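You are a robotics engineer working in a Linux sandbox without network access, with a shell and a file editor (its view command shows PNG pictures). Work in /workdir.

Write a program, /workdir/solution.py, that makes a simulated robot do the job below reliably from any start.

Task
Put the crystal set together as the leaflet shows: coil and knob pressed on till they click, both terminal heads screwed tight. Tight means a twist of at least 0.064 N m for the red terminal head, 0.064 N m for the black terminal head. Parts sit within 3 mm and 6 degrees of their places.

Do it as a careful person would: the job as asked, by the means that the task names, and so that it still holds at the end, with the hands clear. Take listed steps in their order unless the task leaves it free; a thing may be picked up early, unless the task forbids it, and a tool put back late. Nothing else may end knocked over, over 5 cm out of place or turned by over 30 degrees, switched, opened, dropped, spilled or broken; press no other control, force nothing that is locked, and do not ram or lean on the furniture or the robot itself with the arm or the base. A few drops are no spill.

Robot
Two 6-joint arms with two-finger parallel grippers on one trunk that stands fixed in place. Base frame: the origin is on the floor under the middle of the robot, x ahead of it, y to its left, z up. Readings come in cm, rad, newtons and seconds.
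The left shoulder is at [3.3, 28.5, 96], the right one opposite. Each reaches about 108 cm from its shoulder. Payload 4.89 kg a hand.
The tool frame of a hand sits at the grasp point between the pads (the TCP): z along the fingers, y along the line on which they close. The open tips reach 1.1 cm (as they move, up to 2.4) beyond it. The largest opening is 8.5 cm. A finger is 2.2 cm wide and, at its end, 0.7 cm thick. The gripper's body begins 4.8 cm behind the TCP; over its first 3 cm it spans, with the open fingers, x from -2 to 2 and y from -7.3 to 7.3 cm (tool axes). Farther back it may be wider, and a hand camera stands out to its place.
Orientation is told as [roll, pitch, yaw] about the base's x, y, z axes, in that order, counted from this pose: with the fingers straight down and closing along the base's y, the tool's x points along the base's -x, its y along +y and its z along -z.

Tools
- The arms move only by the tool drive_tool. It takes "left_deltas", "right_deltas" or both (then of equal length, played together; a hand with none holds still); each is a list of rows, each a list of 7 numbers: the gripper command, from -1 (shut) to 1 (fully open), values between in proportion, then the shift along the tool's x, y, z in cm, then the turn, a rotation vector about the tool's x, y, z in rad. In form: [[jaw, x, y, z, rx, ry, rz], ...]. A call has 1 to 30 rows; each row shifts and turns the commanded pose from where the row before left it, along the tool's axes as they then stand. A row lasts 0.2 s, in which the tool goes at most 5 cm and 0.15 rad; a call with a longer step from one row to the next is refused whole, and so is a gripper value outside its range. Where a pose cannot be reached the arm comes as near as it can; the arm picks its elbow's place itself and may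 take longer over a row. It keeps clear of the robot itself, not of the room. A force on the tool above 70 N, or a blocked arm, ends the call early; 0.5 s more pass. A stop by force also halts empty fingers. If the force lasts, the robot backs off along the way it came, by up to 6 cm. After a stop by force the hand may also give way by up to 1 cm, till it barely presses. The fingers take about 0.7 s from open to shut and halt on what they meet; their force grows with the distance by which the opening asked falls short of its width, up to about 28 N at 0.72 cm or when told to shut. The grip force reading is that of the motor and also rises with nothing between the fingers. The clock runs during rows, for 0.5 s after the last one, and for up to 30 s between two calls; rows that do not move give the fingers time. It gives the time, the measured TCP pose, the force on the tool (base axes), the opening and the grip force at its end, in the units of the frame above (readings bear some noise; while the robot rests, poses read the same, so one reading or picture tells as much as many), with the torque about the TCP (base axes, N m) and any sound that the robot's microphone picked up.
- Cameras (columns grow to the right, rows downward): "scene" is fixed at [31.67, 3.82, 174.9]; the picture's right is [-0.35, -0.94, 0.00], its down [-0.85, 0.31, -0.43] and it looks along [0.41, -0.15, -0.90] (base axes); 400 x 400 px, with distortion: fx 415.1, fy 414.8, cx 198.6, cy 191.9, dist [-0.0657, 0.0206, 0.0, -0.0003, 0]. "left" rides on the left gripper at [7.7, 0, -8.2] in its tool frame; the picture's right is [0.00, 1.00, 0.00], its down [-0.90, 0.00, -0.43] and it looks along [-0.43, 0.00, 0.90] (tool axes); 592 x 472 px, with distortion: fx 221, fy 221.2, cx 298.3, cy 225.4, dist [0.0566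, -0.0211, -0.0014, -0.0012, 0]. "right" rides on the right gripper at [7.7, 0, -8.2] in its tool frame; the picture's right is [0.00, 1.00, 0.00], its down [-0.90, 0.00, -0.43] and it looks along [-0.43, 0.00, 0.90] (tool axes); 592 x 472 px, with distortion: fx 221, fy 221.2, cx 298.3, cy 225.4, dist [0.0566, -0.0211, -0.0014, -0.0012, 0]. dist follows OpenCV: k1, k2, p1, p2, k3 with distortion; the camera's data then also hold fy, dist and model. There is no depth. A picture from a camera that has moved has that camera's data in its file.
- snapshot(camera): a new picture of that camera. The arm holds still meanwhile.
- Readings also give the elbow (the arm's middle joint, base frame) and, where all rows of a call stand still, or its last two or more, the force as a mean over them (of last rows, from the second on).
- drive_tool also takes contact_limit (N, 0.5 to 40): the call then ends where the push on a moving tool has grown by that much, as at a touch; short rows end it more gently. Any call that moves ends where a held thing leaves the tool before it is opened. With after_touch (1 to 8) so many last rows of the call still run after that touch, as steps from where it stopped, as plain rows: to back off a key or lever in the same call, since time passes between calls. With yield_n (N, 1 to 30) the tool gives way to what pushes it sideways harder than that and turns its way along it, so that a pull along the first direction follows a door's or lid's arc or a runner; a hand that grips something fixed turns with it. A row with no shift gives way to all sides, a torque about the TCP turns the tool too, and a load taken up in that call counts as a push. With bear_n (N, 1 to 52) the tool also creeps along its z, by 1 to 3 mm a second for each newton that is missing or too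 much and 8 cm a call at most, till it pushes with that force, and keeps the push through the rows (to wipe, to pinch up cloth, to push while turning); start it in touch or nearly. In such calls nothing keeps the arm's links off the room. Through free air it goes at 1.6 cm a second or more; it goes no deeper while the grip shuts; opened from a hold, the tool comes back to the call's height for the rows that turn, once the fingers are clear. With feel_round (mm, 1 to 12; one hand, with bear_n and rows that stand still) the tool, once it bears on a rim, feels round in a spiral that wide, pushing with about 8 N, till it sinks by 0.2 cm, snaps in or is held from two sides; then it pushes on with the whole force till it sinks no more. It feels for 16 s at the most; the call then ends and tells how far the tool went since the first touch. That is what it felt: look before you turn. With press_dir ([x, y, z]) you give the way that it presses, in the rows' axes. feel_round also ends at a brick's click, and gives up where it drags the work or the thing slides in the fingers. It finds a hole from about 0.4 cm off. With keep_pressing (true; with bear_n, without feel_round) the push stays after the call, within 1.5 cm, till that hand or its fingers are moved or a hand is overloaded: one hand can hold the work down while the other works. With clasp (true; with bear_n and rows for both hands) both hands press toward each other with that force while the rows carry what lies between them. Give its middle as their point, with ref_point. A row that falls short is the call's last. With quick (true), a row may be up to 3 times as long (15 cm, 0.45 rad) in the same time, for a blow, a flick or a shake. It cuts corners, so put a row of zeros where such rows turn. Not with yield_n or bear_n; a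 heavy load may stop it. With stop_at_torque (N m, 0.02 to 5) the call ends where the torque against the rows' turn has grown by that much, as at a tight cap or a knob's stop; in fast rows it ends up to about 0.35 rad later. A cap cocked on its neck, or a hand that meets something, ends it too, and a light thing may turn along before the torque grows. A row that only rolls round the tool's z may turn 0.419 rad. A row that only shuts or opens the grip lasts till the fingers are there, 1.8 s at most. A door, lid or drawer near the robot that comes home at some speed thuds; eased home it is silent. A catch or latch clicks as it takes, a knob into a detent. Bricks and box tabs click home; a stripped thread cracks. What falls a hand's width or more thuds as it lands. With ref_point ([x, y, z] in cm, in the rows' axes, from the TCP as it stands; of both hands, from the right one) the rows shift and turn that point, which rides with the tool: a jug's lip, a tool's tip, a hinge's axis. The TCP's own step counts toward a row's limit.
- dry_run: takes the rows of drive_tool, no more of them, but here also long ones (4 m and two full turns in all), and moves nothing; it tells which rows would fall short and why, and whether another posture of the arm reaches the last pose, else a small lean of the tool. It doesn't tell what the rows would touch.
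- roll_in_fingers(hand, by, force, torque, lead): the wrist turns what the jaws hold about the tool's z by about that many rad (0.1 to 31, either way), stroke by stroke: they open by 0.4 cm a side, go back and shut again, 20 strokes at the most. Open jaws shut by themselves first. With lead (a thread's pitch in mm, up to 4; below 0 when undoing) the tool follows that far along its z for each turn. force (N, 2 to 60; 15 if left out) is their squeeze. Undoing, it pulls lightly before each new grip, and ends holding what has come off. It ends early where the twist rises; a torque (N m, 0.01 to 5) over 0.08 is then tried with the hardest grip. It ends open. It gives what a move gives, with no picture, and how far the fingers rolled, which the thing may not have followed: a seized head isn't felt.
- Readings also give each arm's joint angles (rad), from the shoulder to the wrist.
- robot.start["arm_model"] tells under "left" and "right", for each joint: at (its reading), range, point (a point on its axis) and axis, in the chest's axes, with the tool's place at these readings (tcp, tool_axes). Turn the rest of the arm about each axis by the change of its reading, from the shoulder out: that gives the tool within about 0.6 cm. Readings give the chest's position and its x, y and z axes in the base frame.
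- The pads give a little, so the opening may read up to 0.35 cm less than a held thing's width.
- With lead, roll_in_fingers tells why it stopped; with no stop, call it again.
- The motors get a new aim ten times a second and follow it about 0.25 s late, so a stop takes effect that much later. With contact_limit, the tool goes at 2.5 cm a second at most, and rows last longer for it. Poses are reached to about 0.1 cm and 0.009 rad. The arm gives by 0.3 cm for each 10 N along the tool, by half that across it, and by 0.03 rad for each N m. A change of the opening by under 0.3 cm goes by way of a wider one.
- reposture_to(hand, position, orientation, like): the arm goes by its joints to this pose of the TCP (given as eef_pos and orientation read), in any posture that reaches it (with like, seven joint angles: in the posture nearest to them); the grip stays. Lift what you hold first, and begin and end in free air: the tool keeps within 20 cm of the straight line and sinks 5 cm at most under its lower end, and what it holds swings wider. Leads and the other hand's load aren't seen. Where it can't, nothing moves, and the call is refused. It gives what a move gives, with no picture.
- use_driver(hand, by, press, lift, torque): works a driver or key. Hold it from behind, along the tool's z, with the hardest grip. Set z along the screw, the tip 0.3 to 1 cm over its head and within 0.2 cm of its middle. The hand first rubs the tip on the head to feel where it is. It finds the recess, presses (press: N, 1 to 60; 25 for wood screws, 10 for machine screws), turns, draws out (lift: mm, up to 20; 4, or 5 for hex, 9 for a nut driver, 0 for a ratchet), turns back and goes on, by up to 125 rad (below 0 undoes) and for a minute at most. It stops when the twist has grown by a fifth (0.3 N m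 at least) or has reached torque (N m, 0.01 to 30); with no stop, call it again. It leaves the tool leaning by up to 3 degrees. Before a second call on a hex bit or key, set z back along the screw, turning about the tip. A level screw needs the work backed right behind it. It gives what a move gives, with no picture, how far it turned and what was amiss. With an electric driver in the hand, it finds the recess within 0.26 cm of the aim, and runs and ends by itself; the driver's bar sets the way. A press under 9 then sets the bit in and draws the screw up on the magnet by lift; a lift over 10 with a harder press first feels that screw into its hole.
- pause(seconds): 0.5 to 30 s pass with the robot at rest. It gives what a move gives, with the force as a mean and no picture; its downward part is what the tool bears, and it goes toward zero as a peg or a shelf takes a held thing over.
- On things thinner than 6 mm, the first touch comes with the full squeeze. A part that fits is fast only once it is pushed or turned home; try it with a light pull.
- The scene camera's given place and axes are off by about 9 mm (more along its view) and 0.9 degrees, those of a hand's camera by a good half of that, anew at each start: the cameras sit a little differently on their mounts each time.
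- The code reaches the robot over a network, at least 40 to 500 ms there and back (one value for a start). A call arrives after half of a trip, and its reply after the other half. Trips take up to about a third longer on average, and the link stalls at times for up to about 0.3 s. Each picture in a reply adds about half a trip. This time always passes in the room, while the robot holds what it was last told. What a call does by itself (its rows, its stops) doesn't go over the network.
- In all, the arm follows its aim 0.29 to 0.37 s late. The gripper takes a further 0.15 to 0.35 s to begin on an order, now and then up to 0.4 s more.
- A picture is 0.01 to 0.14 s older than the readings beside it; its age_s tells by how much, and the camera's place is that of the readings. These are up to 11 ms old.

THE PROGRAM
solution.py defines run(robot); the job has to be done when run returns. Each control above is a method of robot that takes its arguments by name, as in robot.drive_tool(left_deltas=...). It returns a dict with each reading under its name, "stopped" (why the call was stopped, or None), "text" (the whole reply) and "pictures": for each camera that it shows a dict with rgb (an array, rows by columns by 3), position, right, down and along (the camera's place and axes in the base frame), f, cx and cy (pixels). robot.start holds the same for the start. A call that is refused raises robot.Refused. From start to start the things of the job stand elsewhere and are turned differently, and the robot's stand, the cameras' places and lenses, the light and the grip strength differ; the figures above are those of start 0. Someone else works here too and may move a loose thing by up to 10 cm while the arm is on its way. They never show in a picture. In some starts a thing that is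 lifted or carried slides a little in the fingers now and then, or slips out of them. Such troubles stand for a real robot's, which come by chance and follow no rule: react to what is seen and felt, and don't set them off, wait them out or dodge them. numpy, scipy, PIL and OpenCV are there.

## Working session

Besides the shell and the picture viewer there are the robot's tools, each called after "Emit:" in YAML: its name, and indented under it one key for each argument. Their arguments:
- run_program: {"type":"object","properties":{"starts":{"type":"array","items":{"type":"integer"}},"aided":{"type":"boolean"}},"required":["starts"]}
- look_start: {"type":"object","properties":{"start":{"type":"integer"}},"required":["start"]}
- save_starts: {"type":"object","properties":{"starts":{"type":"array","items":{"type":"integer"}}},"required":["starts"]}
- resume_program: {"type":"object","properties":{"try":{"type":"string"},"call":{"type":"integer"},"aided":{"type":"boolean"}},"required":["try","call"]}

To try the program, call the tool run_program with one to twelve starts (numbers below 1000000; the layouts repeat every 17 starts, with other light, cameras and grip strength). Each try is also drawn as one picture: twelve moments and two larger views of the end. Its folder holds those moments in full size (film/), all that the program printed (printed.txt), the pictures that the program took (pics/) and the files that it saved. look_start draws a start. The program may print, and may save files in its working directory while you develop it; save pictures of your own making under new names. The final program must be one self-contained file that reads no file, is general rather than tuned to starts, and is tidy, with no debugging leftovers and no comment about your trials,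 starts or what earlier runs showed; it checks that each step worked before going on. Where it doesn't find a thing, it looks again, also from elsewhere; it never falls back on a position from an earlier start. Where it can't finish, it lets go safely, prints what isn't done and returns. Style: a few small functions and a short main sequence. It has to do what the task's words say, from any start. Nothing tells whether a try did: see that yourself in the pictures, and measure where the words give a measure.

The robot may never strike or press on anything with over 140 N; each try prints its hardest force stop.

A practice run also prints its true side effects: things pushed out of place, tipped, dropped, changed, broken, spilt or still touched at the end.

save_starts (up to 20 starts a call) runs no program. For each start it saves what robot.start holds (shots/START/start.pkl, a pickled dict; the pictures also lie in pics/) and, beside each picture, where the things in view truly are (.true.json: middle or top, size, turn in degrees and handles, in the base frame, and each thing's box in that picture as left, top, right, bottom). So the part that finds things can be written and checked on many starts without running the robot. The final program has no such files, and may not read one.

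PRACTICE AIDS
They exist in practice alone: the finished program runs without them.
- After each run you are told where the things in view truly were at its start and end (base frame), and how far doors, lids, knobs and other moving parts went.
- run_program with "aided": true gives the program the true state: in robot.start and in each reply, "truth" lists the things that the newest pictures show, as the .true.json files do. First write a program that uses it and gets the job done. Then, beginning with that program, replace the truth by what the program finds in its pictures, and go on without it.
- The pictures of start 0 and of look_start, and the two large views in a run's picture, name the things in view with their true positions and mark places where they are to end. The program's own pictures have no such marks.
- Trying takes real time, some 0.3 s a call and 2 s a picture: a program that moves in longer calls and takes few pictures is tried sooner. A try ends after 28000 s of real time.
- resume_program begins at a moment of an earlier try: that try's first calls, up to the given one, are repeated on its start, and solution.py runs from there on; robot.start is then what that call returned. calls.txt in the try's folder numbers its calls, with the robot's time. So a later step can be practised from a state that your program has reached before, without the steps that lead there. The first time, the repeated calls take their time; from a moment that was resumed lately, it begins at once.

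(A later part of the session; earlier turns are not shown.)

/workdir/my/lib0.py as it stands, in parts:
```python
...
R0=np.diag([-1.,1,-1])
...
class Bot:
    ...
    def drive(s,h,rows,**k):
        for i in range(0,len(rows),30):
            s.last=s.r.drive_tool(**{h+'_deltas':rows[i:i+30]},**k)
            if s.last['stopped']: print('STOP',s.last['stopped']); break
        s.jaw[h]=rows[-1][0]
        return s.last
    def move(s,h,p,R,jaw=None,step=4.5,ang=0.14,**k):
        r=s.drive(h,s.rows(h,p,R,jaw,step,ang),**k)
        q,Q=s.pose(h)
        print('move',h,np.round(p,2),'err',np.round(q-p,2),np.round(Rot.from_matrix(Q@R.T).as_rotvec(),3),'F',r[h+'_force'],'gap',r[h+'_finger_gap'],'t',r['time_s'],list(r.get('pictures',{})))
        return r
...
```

View /workdir/my/v.png

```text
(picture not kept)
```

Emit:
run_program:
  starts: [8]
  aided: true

```text
start 8: the program ran to its end; ended at 142 s after 25 calls; force stops 0; side effects: none; picture: runs/007_start8/film.png
truly, at the start (base frame, cm): crystal set middle [79.1, 0.4, 78.3], turned -46.0 degrees; crystal cup middle [69.5, -2.8, 76.3], turned -178.0 degrees; glass tube middle [56.0, 6.0, 77.1], turned 21.0 degrees; whisker cap middle [68.3, 14.4, 78.0], turned -46.0 degrees; green ring coil middle [93.4, -10.1, 79.8], turned -46.0 degrees; cream skirted knob middle [85.8, -18.4, 76.1], turned -91.0 degrees; red terminal head middle [63.5, 15.4, 75.9], turned -113.0 degrees; black terminal head middle [59.0, -11.0, 74.8], turned 80.0 degrees; blue t-shirt middle [48.4, 32.6, 78.8]; yellow duster middle [70.0, 47.9, 75.8]; wash basket middle [47.4, 30.4, 76.5], turned -135.0 degrees; crystal set leaflet middle [99.4, 26.1, 87.3], turned -43.0 degrees
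truly, at the end (base frame, cm): crystal set middle [79.0, 0.4, 78.3], turned -46.0 degrees; crystal cup middle [69.5, -2.8, 76.3], turned -178.0 degrees; glass tube middle [56.0, 6.0, 77.1], turned 21.0 degrees; whisker cap middle [68.3, 14.4, 78.0], turned -46.0 degrees; green ring coil middle [93.4, -10.1, 79.8], turned -46.0 degrees; cream skirted knob middle [85.8, -18.4, 76.1], turned -91.0 degrees; red terminal head middle [71.1, 2.2, 81.4], turned -44.0 degrees; black terminal head middle [59.0, -11.0, 74.8], turned 80.0 degrees; teal job board middle [77.6, -1.0, 75.8], turned -46.0 degrees; blue t-shirt middle [48.4, 32.6, 78.8]; wash basket middle [47.4, 30.4, 76.5], turned -135.0 degrees; crystal set leaflet middle [99.4, 26.1, 87.3], turned -43.0 degrees; yellow duster middle [70.0, 47.9, 75.8]
.4, 0.9, 1.6] T [0.01, -0.04, 0.03] gap 1.87 23.9 ["right joints allow a turn about the tool's z of: [2.618, -3.491]", "stopped in row 12 (right hand): the force on the tool changed by as much as was asked; the commanded pose now lies on the row's line, as far along as the tool got"] ["right joints allow a turn about the tool's z of", 'truth', 'pictures']
bear 24.7 [70.99, 2.24, 83.63] [-0.002, -0.002, 0.003] F [-0.5, 0.3, 6.3] T [0.02, 0.01, -0.01] gap 1.87 24.0 ["right joints allow a turn about the tool's z of: [2.618, -3.491]"] ["right joints allow a turn about the tool's z of", 'truth', 'pictures']
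roll 53.2 [71.19, 2.22, 83.48] [-0.004, 0.003, 0.002] F [-0.1, 0.4, -0.2] T [0.01, -0.03, 0.0] gap 2.87 0.1 ['fingers rolled: 6.283', 'strokes: 4'] ['fingers rolled', 'strokes', 'truth', 'pictures']
[{'name': 'crystal set', 'centre': [79.0, 0.4, 78.3], 'size': [19.0, 13.6, 6.4], 'yaw': -46.0, 'tilt': 0, 'foot_top_z': [75.1, 81.5]}, {'name': 'red terminal head', 'centre': [71.1, 2.2, 81.6], 'size': [1.9, 1.9, 1.6], 'yaw': -43.0, 'tilt': 0, 'foot_top_z': [80.8, 82.5]}]
roll 82.6 [71.16, 2.23, 83.46] [-0.01, 0.007, 0.014] F [-0.1, -0.3, -0.9] T [0.0, 0.02, 0.04] gap 2.87 0.0 ['fingers rolled: 6.283', 'strokes: 4'] ['fingers rolled', 'strokes', 'truth', 'pictures']
[{'name': 'crystal set', 'centre': [79.0, 0.4, 78.3], 'size': [19.0, 13.6, 6.4], 'yaw': -46.0, 'tilt': 0, 'foot_top_z': [75.1, 81.5]}, {'name': 'red terminal head', 'centre': [71.1, 2.2, 81.6], 'size': [1.9, 1.9, 1.6], 'yaw': -43.0, 'tilt': 0, 'foot_top_z': [80.7, 82.4]}]
roll 112.0 [71.14, 2.25, 83.44] [-0.016, 0.005, 0.012] F [-0.2, 0.7, 0.6] T [0.04, -0.01, -0.02] gap 2.87 0.0 ['fingers rolled: 6.283', 'strokes: 4'] ['fingers rolled', 'strokes', 'truth', 'pictures']
[{'name': 'crystal set', 'centre': [79.0, 0.4, 78.3], 'size': [19.0, 13.6, 6.4], 'yaw': -46.0, 'tilt': 0, 'foot_top_z': [75.1, 81.5]}, {'name': 'red terminal head', 'centre': [71.1, 2.2, 81.5], 'size': [1.9, 1.9, 1.6], 'yaw': -44.0, 'tilt': 0, 'foot_top_z': [80.6, 82.3]}]
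roll 141.3 [71.09, 2.26, 83.33] [-0.023, 0.004, 0.017] F [-0.3, -0.2, -0.5] T [0.0, 0.0, -0.02] gap 2.87 0.0 ['fingers rolled: 6.283', 'strokes: 4'] ['fingers rolled', 'strokes', 'truth', 'pictures']
[{'name': 'crystal set', 'centre': [79.0, 0.4, 78.3], 'size': [19.0, 13.6, 6.4], 'yaw': -46.0, 'tilt': 0, 'foot_top_z': [75.1, 81.5]}, {'name': 'red terminal head', 'centre': [71.1, 2.2, 81.4], 'size': [1.9, 1.9, 1.6], 'yaw': -44.0, 'tilt': 0, 'foot_top_z': [80.6, 82.2]}]
```

```bash
cd /workdir; D=$(ls -d runs/*/ | tail -1); echo $D; cat $D/printed.txt
```

```text
runs/007_start8/
move left [ 45  40 105] err [-0.01 -0.01  0.11] [-0.002 -0.003 -0.   ] F [0.3, -0.3, -0.2] gap 8.51 t 1.8 []
move right [63.5 15.4 90. ] err [ 0.06 -0.13 -0.09] [0.003 0.003 0.001] F [-0.2, -0.3, 0.1] gap 3.94 t 6.0 []
move right [63.5 15.4 90. ] err [0.02 0.04 0.  ] [-0.004 -0.005 -0.   ] F [0.4, 0.5, -0.3] gap 3.94 t 7.2 []
move right [63.5 15.4 80.8] err [0.06 0.02 0.01] [ 0.004 -0.001 -0.   ] F [0.9, 0.1, 0.1] gap 3.94 t 9.5 []
move right [63.5 15.4 77.8] err [-0.15  0.08  0.02] [-0.007 -0.001  0.002] F [-0.3, -1.0, 0.2] gap 3.94 t 11.1 []
grip 12.6 [63.36, 15.47, 77.83] [0.0, -0.005, -1.222] F [-0.4, 0.1, -0.6] T [-0.01, -0.01, -0.01] gap 1.87 23.5 ["right joints allow a turn about the tool's z of: [1.222, -4.887]"] ["right joints allow a turn about the tool's z of", 'truth', 'pictures']
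move right [63.36 15.47 87.83] err [-0.03 -0.13  0.02] [-0.001  0.002 -0.   ] F [-0.1, 1.0, -0.3] gap 1.87 t 14.4 []
off [-0.09998093  0.          2.73053403]
move right [71.1   2.24 87.73] err [0.03 0.04 0.14] [ 0.004 -0.    -0.002] F [0.6, -0.4, 0.1] gap 1.87 t 17.0 []
move right [71.1   2.24 85.73] err [ 0.08  0.06 -0.03] [-0.005 -0.002  0.006] F [0.8, -0.2, -1.0] gap 1.87 t 18.0 []
move right [71.1   2.24 85.73] err [ 0.06  0.05 -0.11] [ 0.005  0.002 -0.005] F [-0.3, -0.4, -0.4] gap 1.87 t 18.9 []
move right [71.1   2.24 85.73] err [-0.01 -0.09 -0.  ] [-0.004 -0.     0.003] F [-0.6, 0.4, -1.1] gap 1.87 t 19.9 []
STOP stopped in row 12 (right hand): the force on the tool changed by as much as was asked; the commanded pose now lies on the row's line, as far along as the tool got
down 23.1 [70.99, 2.24, 83.64] [-0.002, -0.002, 0.003] F [0.4, 0.9, 1.6] T [0.01, -0.04, 0.03] gap 1.87 23.9 ["right joints allow a turn about the tool's z of: [2.618, -3.491]", "stopped in row 12 (right hand): the force on the tool changed by as much as was asked; the commanded pose now lies on the row's line, as far along as the tool got"] ["right joints allow a turn about the tool's z of", 'truth', 'pictures']
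bear 24.7 [70.99, 2.24, 83.63] [-0.002, -0.002, 0.003] F [-0.5, 0.3, 6.3] T [0.02, 0.01, -0.01] gap 1.87 24.0 ["right joints allow a turn about the tool's z of: [2.618, -3.491]"] ["right joints allow a turn about the tool's z of", 'truth', 'pictures']
roll 53.2 [71.19, 2.22, 83.48] [-0.004, 0.003, 0.002] F [-0.1, 0.4, -0.2] T [0.01, -0.03, 0.0] gap 2.87 0.1 ['fingers rolled: 6.283', 'strokes: 4'] ['fingers rolled', 'strokes', 'truth', 'pictures']
[{'name': 'crystal set', 'centre': [79.0, 0.4, 78.3], 'size': [19.0, 13.6, 6.4], 'yaw': -46.0, 'tilt': 0, 'foot_top_z': [75.1, 81.5]}, {'name': 'red terminal head', 'centre': [71.1, 2.2, 81.6], 'size': [1.9, 1.9, 1.6], 'yaw': -43.0, 'tilt': 0, 'foot_top_z': [80.8, 82.5]}]
roll 82.6 [71.16, 2.23, 83.46] [-0.01, 0.007, 0.014] F [-0.1, -0.3, -0.9] T [0.0, 0.02, 0.04] gap 2.87 0.0 ['fingers rolled: 6.283', 'strokes: 4'] ['fingers rolled', 'strokes', 'truth', 'pictures']
[{'name': 'crystal set', 'centre': [79.0, 0.4, 78.3], 'size': [19.0, 13.6, 6.4], 'yaw': -46.0, 'tilt': 0, 'foot_top_z': [75.1, 81.5]}, {'name': 'red terminal head', 'centre': [71.1, 2.2, 81.6], 'size': [1.9, 1.9, 1.6], 'yaw': -43.0, 'tilt': 0, 'foot_top_z': [80.7, 82.4]}]
roll 112.0 [71.14, 2.25, 83.44] [-0.016, 0.005, 0.012] F [-0.2, 0.7, 0.6] T [0.04, -0.01, -0.02] gap 2.87 0.0 ['fingers rolled: 6.283', 'strokes: 4'] ['fingers rolled', 'strokes', 'truth', 'pictures']
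[{'name': 'crystal set', 'centre': [79.0, 0.4, 78.3], 'size': [19.0, 13.6, 6.4], 'yaw': -46.0, 'tilt': 0, 'foot_top_z': [75.1, 81.5]}, {'name': 'red terminal head', 'centre': [71.1, 2.2, 81.5], 'size': [1.9, 1.9, 1.6], 'yaw': -44.0, 'tilt': 0, 'foot_top_z': [80.6, 82.3]}]
roll 141.3 [71.09, 2.26, 83.33] [-0.023, 0.004, 0.017] F [-0.3, -0.2, -0.5] T [0.0, 0.0, -0.02] gap 2.87 0.0 ['fingers rolled: 6.283', 'strokes: 4'] ['fingers rolled', 'strokes', 'truth', 'pictures']
[{'name': 'crystal set', 'centre': [79.0, 0.4, 78.3], 'size': [19.0, 13.6, 6.4], 'yaw': -46.0, 'tilt': 0, 'foot_top_z': [75.1, 81.5]}, {'name': 'red terminal head', 'centre': [71.1, 2.2, 81.4], 'size': [1.9, 1.9, 1.6], 'yaw': -44.0, 'tilt': 0, 'foot_top_z': [80.6, 82.2]}]
```

```bash
cd /workdir; cat > my/e5.py <<'EOF'
def run(robot):
    b=Bot(robot)
    h='right'
    b.move(h,[60,-20,100],R0)
    def pr(tag):
        r=b.last; print(tag,r['time_s'],r[h+'_eef_pos'],r[h+'_orientation'],r[h+'_finger_gap'])
    pr('start')
    for tag,row,n,k in [('zero',[1,0,0,0,0,0,0],1,{}),('z.01',[1,0,0,.01,0,0,0],1,{}),('z.05',[1,0,0,.05,0,0,0],1,{}),('z.2',[1,0,0,.2,0,0,0],1,{}),('x.1',[1,.1,0,0,0,0,0],1,{}),('z.1x10',[1,0,0,.1,0,0,0],10,{}),('z1cl',[1,0,0,-.25,0,0,0],4,dict(contact_limit=3)),('roll',[1,0,0,0,0,0,.1],1,{})]:
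        for i in range(6):
            b.drive(h,[row]*n,**k); pr(tag)
    for i in range(2):
        b.drive(h,[[1,0,0,0,0,0,-.41]]*6); pr('rollfast')
        b.last=robot.pause(seconds=.5); pr('pause')
        b.drive(h,[[1,0,0,0,0,0,.41]]*6); pr('rollfast')
    for g in [2.9,1.0,2.9,1.0]:
        b.drive(h,[[g/4.25-1,0,0,0,0,0,0]]); pr('jaw')
    b.drive(h,[[2.9/4.25-1,0,0,0,0,0,0],[-.8,0,0,0,0,0,0],[2.9/4.25-1,0,0,0,0,0,0]]); pr('jaw3')
EOF
cat my/lib0.py my/e5.py > solution.py
```

```text
(no output)
```

Emit:
run_program:
  starts: [1,2,3]

```text
start 1: the program ran to its end; ended at 86 s after 60 calls; force stops 0; side effects: none; picture: runs/008_start1/film.png
truly, at the start (base frame, cm): crystal set middle [87.8, 15.3, 78.3], turned 129.0 degrees; crystal cup middle [56.9, 6.9, 75.2], turned -150.0 degrees; glass tube middle [58.3, 17.3, 77.1], turned 170.0 degrees; whisker cap middle [71.8, 23.7, 78.0], turned -45.0 degrees; green ring coil middle [97.2, -0.4, 79.8], turned -45.0 degrees; cream skirted knob middle [78.4, -11.7, 76.1], turned -161.0 degrees; red terminal head middle [78.0, 7.8, 75.9], turned 109.0 degrees; black terminal head middle [81.2, 3.5, 75.9], turned 62.0 degrees; blue t-shirt middle [51.9, 43.2, 78.8]; wash basket middle [50.9, 41.0, 76.5], turned -135.0 degrees; yellow duster middle [73.6, 58.5, 75.8]; crystal set leaflet middle [96.9, 36.7, 87.3], turned -46.0 degrees
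truly, at the end (base frame, cm): crystal set middle [87.8, 15.3, 78.3], turned 129.0 degrees; crystal cup middle [56.9, 6.9, 75.2], turned -150.0 degrees; glass tube middle [58.3, 17.3, 77.1], turned 170.0 degrees; whisker cap middle [71.8, 23.7, 78.0], turned -45.0 degrees; green ring coil middle [97.2, -0.4, 79.8], turned -45.0 degrees; cream skirted knob middle [78.4, -11.7, 76.1], turned -161.0 degrees; red terminal head middle [78.0, 7.8, 75.9], turned 109.0 degrees; black terminal head middle [81.2, 3.5, 75.9], turned 62.0 degrees; blue t-shirt middle [51.9, 43.2, 78.8]; wash basket middle [50.9, 41.0, 76.5], turned -135.0 degrees; yellow duster middle [73.6, 58.5, 75.8]; crystal set leaflet middle [96.9, 36.7, 87.3], turned -46.0 degrees; teal job board middle [81.3, 8.5, 75.8], turned -45.0 degrees
85] [0.0, 0.0, 0.0] 8.52
z.05 17.9 [60.03, -19.95, 99.74] [0.0, 0.0, 0.0] 8.52
z.05 19.0 [60.02, -19.97, 99.65] [0.0, 0.0, 0.0] 8.52
z.05 20.1 [60.02, -19.97, 99.65] [0.0, 0.0, 0.0] 8.52
z.2 21.1 [60.02, -19.97, 99.46] [0.0, 0.0, 0.0] 8.52
z.2 22.1 [60.03, -19.94, 99.27] [0.0, 0.0, 0.0] 8.52
z.2 23.2 [60.01, -19.98, 99.05] [0.0, 0.0, 0.0] 8.52
z.2 24.3 [60.0, -19.95, 98.83] [0.0, 0.0, 0.0] 8.52
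z.2 25.3 [60.0, -19.95, 98.62] [0.0, 0.0, 0.0] 8.52
z.2 26.3 [59.99, -19.95, 98.5] [0.0, 0.0, 0.0] 8.52
x.1 27.5 [59.92, -20.01, 98.43] [0.0, 0.0, 0.0] 8.52
x.1 28.6 [59.78, -19.99, 98.42] [0.0, 0.0, 0.0] 8.52
x.1 29.6 [59.68, -20.04, 98.43] [0.0, 0.0, 0.0] 8.52
x.1 30.6 [59.56, -20.01, 98.41] [0.0, 0.0, 0.0] 8.52
x.1 31.7 [59.56, -20.01, 98.41] [0.0, 0.0, 0.0] 8.52
x.1 32.7 [59.41, -19.99, 98.42] [0.0, 0.0, 0.0] 8.52
z.1x10 35.5 [59.34, -20.03, 97.46] [0.0, 0.0, 0.0] 8.52
z.1x10 38.4 [59.46, -19.98, 96.47] [0.0, 0.0, 0.0] 8.52
z.1x10 41.3 [59.41, -20.02, 95.47] [0.0, 0.0, 0.0] 8.52
z.1x10 44.1 [59.41, -20.03, 94.51] [0.0, 0.0, 0.0] 8.52
z.1x10 47.0 [59.42, -20.02, 93.49] [0.0, 0.0, 0.0] 8.52
z.1x10 49.8 [59.4, -20.0, 92.43] [0.0, 0.0, 0.0] 8.52
z1cl 51.5 [59.42, -19.99, 93.4] [0.0, 0.0, 0.0] 8.52
z1cl 53.1 [59.4, -20.0, 94.4] [0.0, 0.0, 0.0] 8.52
z1cl 54.8 [59.41, -19.98, 95.46] [0.0, 0.0, 0.0] 8.52
z1cl 56.4 [59.39, -19.98, 96.44] [0.0, 0.0, 0.0] 8.52
z1cl 58.0 [59.4, -20.04, 97.41] [0.0, 0.0, 0.0] 8.52
z1cl 59.7 [59.42, -20.01, 98.34] [0.0, 0.0, 0.0] 8.52
roll 60.8 [59.4, -20.02, 98.44] [0.0, 0.0, -0.098] 8.52
roll 61.8 [59.41, -20.02, 98.42] [0.0, 0.0, -0.203] 8.52
roll 62.9 [59.41, -20.02, 98.43] [0.0, 0.0, -0.3] 8.52
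roll 63.9 [59.41, -20.02, 98.43] [0.0, 0.0, -0.401] 8.52
roll 65.0 [59.4, -20.02, 98.43] [0.0, 0.0, -0.501] 8.52
roll 66.1 [59.4, -20.01, 98.43] [0.0, 0.0, -0.602] 8.52
rollfast 68.2 [59.39, -20.01, 98.43] [0.003, -0.002, 1.862] 8.52
pause 69.4 [59.39, -20.01, 98.44] [0.003, -0.001, 1.857] 8.52
rollfast 71.5 [59.42, -20.01, 98.39] [0.0, -0.003, -0.604] 8.52
rollfast 73.5 [59.41, -20.02, 98.43] [0.002, -0.003, 1.862] 8.52
pause 74.7 [59.42, -20.01, 98.44] [0.002, -0.004, 1.859] 8.52
rollfast 76.8 [59.4, -20.01, 98.45] [-0.002, -0.004, -0.606] 8.52
jaw 78.4 [59.4, -20.01, 98.45] [-0.002, -0.003, -0.604] 2.87
jaw 79.8 [59.4, -20.01, 98.45] [-0.002, -0.003, -0.604] 0.96
jaw 81.5 [59.4, -20.01, 98.45] [-0.002, -0.003, -0.604] 2.95
jaw 82.9 [59.4, -20.01, 98.45] [-0.002, -0.003, -0.604] 1.05
jaw3 85.8 [59.4, -20.01, 98.45] [-0.002, -0.003, -0.604] 2.93

start 2: the program ran to its end; ended at 76 s after 60 calls; force stops 0; side effects: none; picture: runs/008_start2/film.png
truly, at the start (base frame, cm): crystal set middle [68.5, -5.5, 78.3], turned -139.0 degrees; crystal cup middle [54.6, 14.1, 76.3], turned 32.0 degrees; glass tube middle [75.6, 16.3, 77.1], turned 26.0 degrees; whisker cap middle [63.6, 16.2, 78.0], turned -45.0 degrees; green ring coil middle [89.1, -7.7, 79.8], turned -45.0 degrees; cream skirted knob middle [80.6, -17.7, 76.1], turned 11.0 degrees; red terminal head middle [61.1, 20.7, 75.9], turned -95.0 degrees; black terminal head middle [93.4, -5.0, 75.9], turned 59.0 degrees; blue t-shirt middle [44.9, 36.1, 78.8]; wash basket middle [43.8, 33.9, 76.5], turned -135.0 degrees; teal job board middle [73.2, 1.1, 75.8], turned -45.0 degrees; yellow duster middle [66.5, 51.4, 75.8]
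truly, at the end (base frame, cm): crystal set middle [68.5, -5.5, 78.3], turned -139.0 degrees; crystal cup middle [54.6, 14.1, 76.3], turned 32.0 degrees; glass tube middle [75.6, 16.3, 77.1], turned 26.0 degrees; whisker cap middle [63.6, 16.2, 78.0], turned -45.0 degrees; green ring coil middle [89.1, -7.7, 79.8], turned -45.0 degrees; cream skirted knob middle [80.6, -17.7, 76.1], turned 11.0 degrees; red terminal head middle [61.1, 20.7, 75.9], turned -95.0 degrees; black terminal head middle [93.4, -5.0, 75.9], turned 59.0 degrees; blue t-shirt middle [44.9, 36.1, 78.8]; wash basket middle [43.8, 33.9, 76.5], turned -135.0 degrees; teal job board middle [73.2, 1.1, 75.8], turned -45.0 degrees; yellow duster middle [66.5, 51.4, 75.8]
87] [0.0, 0.0, 0.0] 8.5
z.05 13.9 [59.94, -19.94, 99.78] [0.0, 0.0, 0.0] 8.5
z.05 14.8 [59.99, -20.03, 99.66] [0.0, 0.0, 0.0] 8.5
z.05 15.7 [59.99, -20.03, 99.67] [0.0, 0.0, 0.0] 8.5
z.05 16.5 [59.92, -19.96, 99.67] [0.0, 0.0, 0.0] 8.5
z.2 17.4 [60.02, -19.88, 99.49] [0.0, 0.0, 0.0] 8.5
z.2 18.2 [60.02, -19.91, 99.25] [0.0, 0.0, 0.0] 8.5
z.2 19.1 [60.02, -19.89, 99.04] [0.0, 0.0, 0.0] 8.5
z.2 19.9 [59.95, -19.93, 98.95] [0.0, 0.0, 0.0] 8.5
z.2 20.8 [59.9, -19.94, 98.63] [0.0, 0.0, 0.0] 8.5
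z.2 21.7 [60.03, -20.03, 98.42] [0.0, 0.0, 0.0] 8.5
x.1 22.5 [59.81, -20.01, 98.53] [0.0, 0.0, 0.0] 8.5
x.1 23.4 [59.7, -20.04, 98.43] [0.0, 0.0, 0.0] 8.5
x.1 24.2 [59.66, -20.0, 98.44] [0.0, 0.0, 0.0] 8.5
x.1 25.1 [59.59, -20.03, 98.42] [0.0, 0.0, 0.0] 8.5
x.1 25.9 [59.53, -19.96, 98.44] [0.0, 0.0, 0.0] 8.5
x.1 26.8 [59.38, -19.96, 98.46] [0.0, 0.0, 0.0] 8.5
z.1x10 29.4 [59.32, -20.0, 97.4] [0.0, 0.0, 0.0] 8.5
z.1x10 32.1 [59.35, -19.92, 96.38] [0.0, 0.0, 0.0] 8.5
z.1x10 34.8 [59.45, -19.91, 95.43] [0.0, 0.0, 0.0] 8.5
z.1x10 37.4 [59.43, -20.05, 94.37] [0.0, 0.0, 0.0] 8.5
z.1x10 40.1 [59.34, -19.96, 93.45] [0.0, 0.0, 0.0] 8.5
z.1x10 42.7 [59.34, -19.92, 92.38] [0.0, 0.0, 0.0] 8.5
z1cl 44.2 [59.34, -19.91, 93.48] [0.0, 0.0, 0.0] 8.5
z1cl 45.6 [59.41, -20.02, 94.52] [0.0, 0.0, 0.0] 8.5
z1cl 47.1 [59.44, -19.96, 95.34] [0.0, 0.0, 0.0] 8.5
z1cl 48.5 [59.36, -19.88, 96.39] [0.0, 0.0, 0.0] 8.5
z1cl 50.0 [59.29, -19.94, 97.41] [0.0, 0.0, 0.0] 8.5
z1cl 51.5 [59.36, -19.89, 98.4] [0.0, 0.0, 0.0] 8.5
roll 52.3 [59.37, -19.9, 98.38] [0.0, 0.0, -0.101] 8.5
roll 53.2 [59.37, -19.9, 98.4] [0.0, 0.0, -0.201] 8.5
roll 54.0 [59.46, -19.97, 98.41] [0.0, 0.0, -0.302] 8.5
roll 54.9 [59.46, -19.97, 98.41] [0.0, 0.0, -0.401] 8.5
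roll 55.7 [59.43, -19.98, 98.48] [0.0, 0.0, -0.503] 8.5
roll 56.6 [59.42, -19.97, 98.41] [0.0, 0.0, -0.599] 8.5
rollfast 58.6 [59.41, -20.08, 98.41] [0.002, -0.002, 1.861] 8.5
pause 59.7 [59.39, -20.09, 98.38] [0.003, -0.002, 1.859] 8.5
rollfast 61.6 [59.42, -19.92, 98.4] [0.0, -0.004, -0.6] 8.5
rollfast 63.4 [59.33, -19.95, 98.41] [0.003, -0.002, 1.86] 8.5
pause 64.6 [59.35, -19.92, 98.43] [0.002, -0.002, 1.86] 8.5
rollfast 66.5 [59.41, -19.97, 98.44] [0.0, -0.004, -0.6] 8.5
jaw 68.3 [59.41, -19.96, 98.45] [0.0, -0.004, -0.597] 2.85
jaw 69.6 [59.41, -19.96, 98.44] [0.0, -0.004, -0.597] 0.95
jaw 71.0 [59.41, -19.96, 98.44] [0.0, -0.004, -0.597] 2.89
jaw 72.5 [59.41, -19.96, 98.45] [0.0, -0.004, -0.597] 0.97
jaw3 75.7 [59.41, -19.96, 98.45] [0.0, -0.004, -0.597] 2.91

start 3: the program ran to its end; ended at 78 s after 60 calls; force stops 0; side effects: none; picture: runs/008_start3/film.png
truly, at the start (base frame, cm): crystal set middle [77.7, 9.3, 78.3], turned -102.0 degrees; crystal cup middle [61.9, -4.0, 75.2], turned -72.0 degrees; glass tube middle [54.2, 12.2, 77.1], turned 5.0 degrees; whisker cap middle [64.7, 23.7, 78.0], turned -45.0 degrees; green ring coil middle [90.2, -0.4, 79.8], turned -45.0 degrees; cream skirted knob middle [68.7, -7.8, 76.1], turned 180.0 degrees; red terminal head middle [76.3, -12.1, 75.9], turned 44.0 degrees; black terminal head middle [48.8, 19.2, 75.9], turned 176.0 degrees; blue t-shirt middle [44.9, 43.2, 78.8]; yellow duster middle [66.5, 58.5, 75.8]; wash basket middle [43.8, 41.0, 76.5], turned -135.0 degrees; crystal set leaflet middle [97.9, 31.7, 87.3], turned -31.0 degrees; teal job board middle [74.2, 8.5, 75.8], turned -45.0 degrees; folded blue t-shirt middle [105.9, -23.4, 76.9], turned -44.0 degrees
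truly, at the end (base frame, cm): crystal set middle [77.7, 9.3, 78.3], turned -102.0 degrees; crystal cup middle [61.9, -4.0, 75.2], turned -72.0 degrees; glass tube middle [54.2, 12.2, 77.1], turned 5.0 degrees; whisker cap middle [64.7, 23.7, 78.0], turned -45.0 degrees; green ring coil middle [90.2, -0.4, 79.8], turned -45.0 degrees; cream skirted knob middle [68.7, -7.8, 76.1], turned 180.0 degrees; red terminal head middle [76.3, -12.1, 75.9], turned 44.0 degrees; black terminal head middle [48.8, 19.2, 75.9], turned 176.0 degrees; blue t-shirt middle [44.9, 43.2, 78.8]; yellow duster middle [66.5, 58.5, 75.8]; wash basket middle [43.8, 41.0, 76.5], turned -135.0 degrees; crystal set leaflet middle [97.9, 31.7, 87.3], turned -31.0 degrees; teal job board middle [74.2, 8.5, 75.8], turned -45.0 degrees
99.86] [0.0, 0.0, 0.0] 8.5
z.05 15.3 [60.02, -19.99, 99.75] [0.0, 0.0, 0.0] 8.5
z.05 16.3 [60.02, -19.98, 99.76] [0.0, 0.0, 0.0] 8.5
z.05 17.2 [60.01, -19.98, 99.64] [0.0, 0.0, 0.0] 8.5
z.05 18.1 [60.02, -20.09, 99.57] [0.0, 0.0, 0.0] 8.5
z.2 19.0 [60.02, -19.95, 99.41] [0.0, 0.0, 0.0] 8.5
z.2 20.0 [60.0, -19.95, 99.17] [0.0, 0.0, 0.0] 8.5
z.2 20.9 [59.98, -19.95, 99.01] [0.0, 0.0, 0.0] 8.5
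z.2 21.8 [60.0, -19.94, 98.77] [0.0, 0.0, 0.0] 8.5
z.2 22.7 [59.91, -19.96, 98.66] [0.0, 0.0, 0.0] 8.5
z.2 23.7 [59.92, -20.05, 98.45] [0.0, 0.0, 0.0] 8.5
x.1 24.6 [59.91, -20.04, 98.45] [0.0, 0.0, 0.0] 8.5
x.1 25.5 [59.81, -19.96, 98.46] [0.0, 0.0, 0.0] 8.5
x.1 26.4 [59.7, -19.98, 98.47] [0.0, 0.0, 0.0] 8.5
x.1 27.4 [59.6, -19.99, 98.47] [0.0, 0.0, 0.0] 8.5
x.1 28.3 [59.49, -20.02, 98.48] [0.0, 0.0, 0.0] 8.5
x.1 29.2 [59.4, -19.93, 98.47] [0.0, 0.0, 0.0] 8.5
z.1x10 31.9 [59.32, -20.06, 97.48] [0.0, 0.0, 0.0] 8.5
z.1x10 34.6 [59.37, -20.06, 96.46] [0.0, 0.0, 0.0] 8.5
z.1x10 37.4 [59.36, -20.05, 95.44] [0.0, 0.0, 0.0] 8.5
z.1x10 40.1 [59.36, -20.03, 94.36] [0.0, 0.0, 0.0] 8.5
z.1x10 42.8 [59.34, -19.91, 93.48] [0.0, 0.0, 0.0] 8.5
z.1x10 45.5 [59.36, -20.01, 92.45] [0.0, 0.0, 0.0] 8.5
z1cl 47.1 [59.42, -20.0, 93.52] [0.0, 0.0, 0.0] 8.5
z1cl 48.6 [59.41, -19.98, 94.44] [0.0, 0.0, 0.0] 8.5
z1cl 50.1 [59.39, -20.01, 95.44] [0.0, 0.0, 0.0] 8.5
z1cl 51.6 [59.34, -20.01, 96.43] [0.0, 0.0, 0.0] 8.5
z1cl 53.1 [59.45, -19.97, 97.43] [0.0, 0.0, 0.0] 8.5
z1cl 54.7 [59.45, -19.96, 98.45] [0.0, 0.0, 0.0] 8.5
roll 55.6 [59.37, -19.98, 98.44] [0.0, 0.0, -0.103] 8.5
roll 56.5 [59.37, -19.98, 98.43] [0.0, 0.0, -0.197] 8.5
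roll 57.5 [59.37, -19.99, 98.43] [0.0, 0.0, -0.298] 8.5
roll 58.4 [59.37, -20.02, 98.44] [0.0, 0.0, -0.398] 8.5
roll 59.3 [59.37, -20.02, 98.44] [0.0, 0.0, -0.499] 8.5
roll 60.2 [59.37, -20.01, 98.44] [0.0, 0.0, -0.602] 8.5
rollfast 62.1 [59.32, -20.02, 98.42] [0.002, 0.0, 1.859] 8.5
pause 63.2 [59.32, -20.02, 98.43] [0.002, 0.0, 1.855] 8.5
rollfast 65.2 [59.41, -20.0, 98.44] [0.0, -0.002, -0.602] 8.5
rollfast 67.1 [59.39, -20.0, 98.44] [0.002, -0.003, 1.864] 8.5
pause 68.2 [59.4, -20.0, 98.44] [0.001, -0.003, 1.86] 8.5
rollfast 70.1 [59.33, -19.98, 98.37] [0.0, -0.005, -0.6] 8.5
jaw 71.8 [59.33, -19.98, 98.37] [0.0, -0.005, -0.599] 2.87
jaw 73.1 [59.33, -19.98, 98.37] [0.0, -0.005, -0.599] 0.89
jaw 74.4 [59.33, -19.98, 98.37] [0.0, -0.005, -0.599] 2.93
jaw 75.8 [59.33, -19.98, 98.37] [0.0, -0.005, -0.599] 1.04
jaw3 78.3 [59.33, -19.98, 98.37] [0.0, -0.005, -0.599] 2.88
```

```bash
cd /workdir; ls -ld --time-style=full-iso runs/*; D=$(ls -d runs/*/ | tail -1); echo $D; cat $D/printed.txt
```

```text
drwxr-xr-x 3 agent agent 4096 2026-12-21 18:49:36.232160717 +0000 runs/002_start1
drwxr-xr-x 4 agent agent 4096 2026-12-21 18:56:27.988160717 +0000 runs/004_start8
drwxr-xr-x 4 agent agent 4096 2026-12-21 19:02:06.476160717 +0000 runs/005_start8
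drwxr-xr-x 4 agent agent 4096 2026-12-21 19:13:22.668160717 +0000 runs/006_start8
drwxr-xr-x 4 agent agent 4096 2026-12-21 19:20:12.664160717 +0000 runs/007_start8
drwxr-xr-x 4 agent agent 4096 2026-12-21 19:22:42.520160717 +0000 runs/008_start1
drwxr-xr-x 4 agent agent 4096 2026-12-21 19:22:36.820160717 +0000 runs/008_start2
drwxr-xr-x 4 agent agent 4096 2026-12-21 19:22:40.284160717 +0000 runs/008_start3
runs/008_start3/
move right [ 60 -20 100] err [-0.1   0.01  0.13] [-0.002 -0.002 -0.   ] F [0.6, -0.2, -0.4] gap 8.5 t 1.5 []
start 1.5 [59.9, -19.99, 100.13] [-0.002, -0.002, 0.0] 8.5
zero 2.4 [59.93, -20.01, 100.14] [0.0, 0.0, 0.0] 8.5
zero 3.4 [59.93, -20.01, 100.14] [0.0, 0.0, 0.0] 8.5
zero 4.3 [59.93, -20.01, 100.14] [0.0, 0.0, 0.0] 8.5
zero 5.2 [59.93, -20.01, 100.14] [0.0, 0.0, 0.0] 8.5
zero 6.1 [59.93, -20.01, 100.14] [0.0, 0.0, 0.0] 8.5
zero 7.0 [59.93, -20.01, 100.14] [0.0, 0.0, 0.0] 8.5
z.01 8.0 [59.9, -20.01, 100.05] [0.0, 0.0, 0.0] 8.5
z.01 8.9 [59.91, -20.01, 100.06] [0.0, 0.0, 0.0] 8.5
z.01 9.8 [59.95, -20.02, 99.96] [0.0, 0.0, 0.0] 8.5
z.01 10.7 [59.95, -20.02, 99.97] [0.0, 0.0, 0.0] 8.5
z.01 11.7 [59.95, -20.02, 99.96] [0.0, 0.0, 0.0] 8.5
z.01 12.6 [60.02, -19.98, 99.96] [0.0, 0.0, 0.0] 8.5
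z.05 13.5 [60.0, -19.99, 99.85] [0.0, 0.0, 0.0] 8.5
z.05 14.4 [60.0, -19.99, 99.86] [0.0, 0.0, 0.0] 8.5
z.05 15.3 [60.02, -19.99, 99.75] [0.0, 0.0, 0.0] 8.5
z.05 16.3 [60.02, -19.98, 99.76] [0.0, 0.0, 0.0] 8.5
z.05 17.2 [60.01, -19.98, 99.64] [0.0, 0.0, 0.0] 8.5
z.05 18.1 [60.02, -20.09, 99.57] [0.0, 0.0, 0.0] 8.5
z.2 19.0 [60.02, -19.95, 99.41] [0.0, 0.0, 0.0] 8.5
z.2 20.0 [60.0, -19.95, 99.17] [0.0, 0.0, 0.0] 8.5
z.2 20.9 [59.98, -19.95, 99.01] [0.0, 0.0, 0.0] 8.5
z.2 21.8 [60.0, -19.94, 98.77] [0.0, 0.0, 0.0] 8.5
z.2 22.7 [59.91, -19.96, 98.66] [0.0, 0.0, 0.0] 8.5
z.2 23.7 [59.92, -20.05, 98.45] [0.0, 0.0, 0.0] 8.5
x.1 24.6 [59.91, -20.04, 98.45] [0.0, 0.0, 0.0] 8.5
x.1 25.5 [59.81, -19.96, 98.46] [0.0, 0.0, 0.0] 8.5
x.1 26.4 [59.7, -19.98, 98.47] [0.0, 0.0, 0.0] 8.5
x.1 27.4 [59.6, -19.99, 98.47] [0.0, 0.0, 0.0] 8.5
x.1 28.3 [59.49, -20.02, 98.48] [0.0, 0.0, 0.0] 8.5
x.1 29.2 [59.4, -19.93, 98.47] [0.0, 0.0, 0.0] 8.5
z.1x10 31.9 [59.32, -20.06, 97.48] [0.0, 0.0, 0.0] 8.5
z.1x10 34.6 [59.37, -20.06, 96.46] [0.0, 0.0, 0.0] 8.5
z.1x10 37.4 [59.36, -20.05, 95.44] [0.0, 0.0, 0.0] 8.5
z.1x10 40.1 [59.36, -20.03, 94.36] [0.0, 0.0, 0.0] 8.5
z.1x10 42.8 [59.34, -19.91, 93.48] [0.0, 0.0, 0.0] 8.5
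z.1x10 45.5 [59.36, -20.01, 92.45] [0.0, 0.0, 0.0] 8.5
z1cl 47.1 [59.42, -20.0, 93.52] [0.0, 0.0, 0.0] 8.5
z1cl 48.6 [59.41, -19.98, 94.44] [0.0, 0.0, 0.0] 8.5
z1cl 50.1 [59.39, -20.01, 95.44] [0.0, 0.0, 0.0] 8.5
z1cl 51.6 [59.34, -20.01, 96.43] [0.0, 0.0, 0.0] 8.5
z1cl 53.1 [59.45, -19.97, 97.43] [0.0, 0.0, 0.0] 8.5
z1cl 54.7 [59.45, -19.96, 98.45] [0.0, 0.0, 0.0] 8.5
roll 55.6 [59.37, -19.98, 98.44] [0.0, 0.0, -0.103] 8.5
roll 56.5 [59.37, -19.98, 98.43] [0.0, 0.0, -0.197] 8.5
roll 57.5 [59.37, -19.99, 98.43] [0.0, 0.0, -0.298] 8.5
roll 58.4 [59.37, -20.02, 98.44] [0.0, 0.0, -0.398] 8.5
roll 59.3 [59.37, -20.02, 98.44] [0.0, 0.0, -0.499] 8.5
roll 60.2 [59.37, -20.01, 98.44] [0.0, 0.0, -0.602] 8.5
rollfast 62.1 [59.32, -20.02, 98.42] [0.002, 0.0, 1.859] 8.5
pause 63.2 [59.32, -20.02, 98.43] [0.002, 0.0, 1.855] 8.5
rollfast 65.2 [59.41, -20.0, 98.44] [0.0, -0.002, -0.602] 8.5
rollfast 67.1 [59.39, -20.0, 98.44] [0.002, -0.003, 1.864] 8.5
pause 68.2 [59.4, -20.0, 98.44] [0.001, -0.003, 1.86] 8.5
rollfast 70.1 [59.33, -19.98, 98.37] [0.0, -0.005, -0.6] 8.5
jaw 71.8 [59.33, -19.98, 98.37] [0.0, -0.005, -0.599] 2.87
jaw 73.1 [59.33, -19.98, 98.37] [0.0, -0.005, -0.599] 0.89
jaw 74.4 [59.33, -19.98, 98.37] [0.0, -0.005, -0.599] 2.93
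jaw 75.8 [59.33, -19.98, 98.37] [0.0, -0.005, -0.599] 1.04
jaw3 78.3 [59.33, -19.98, 98.37] [0.0, -0.005, -0.599] 2.88
```

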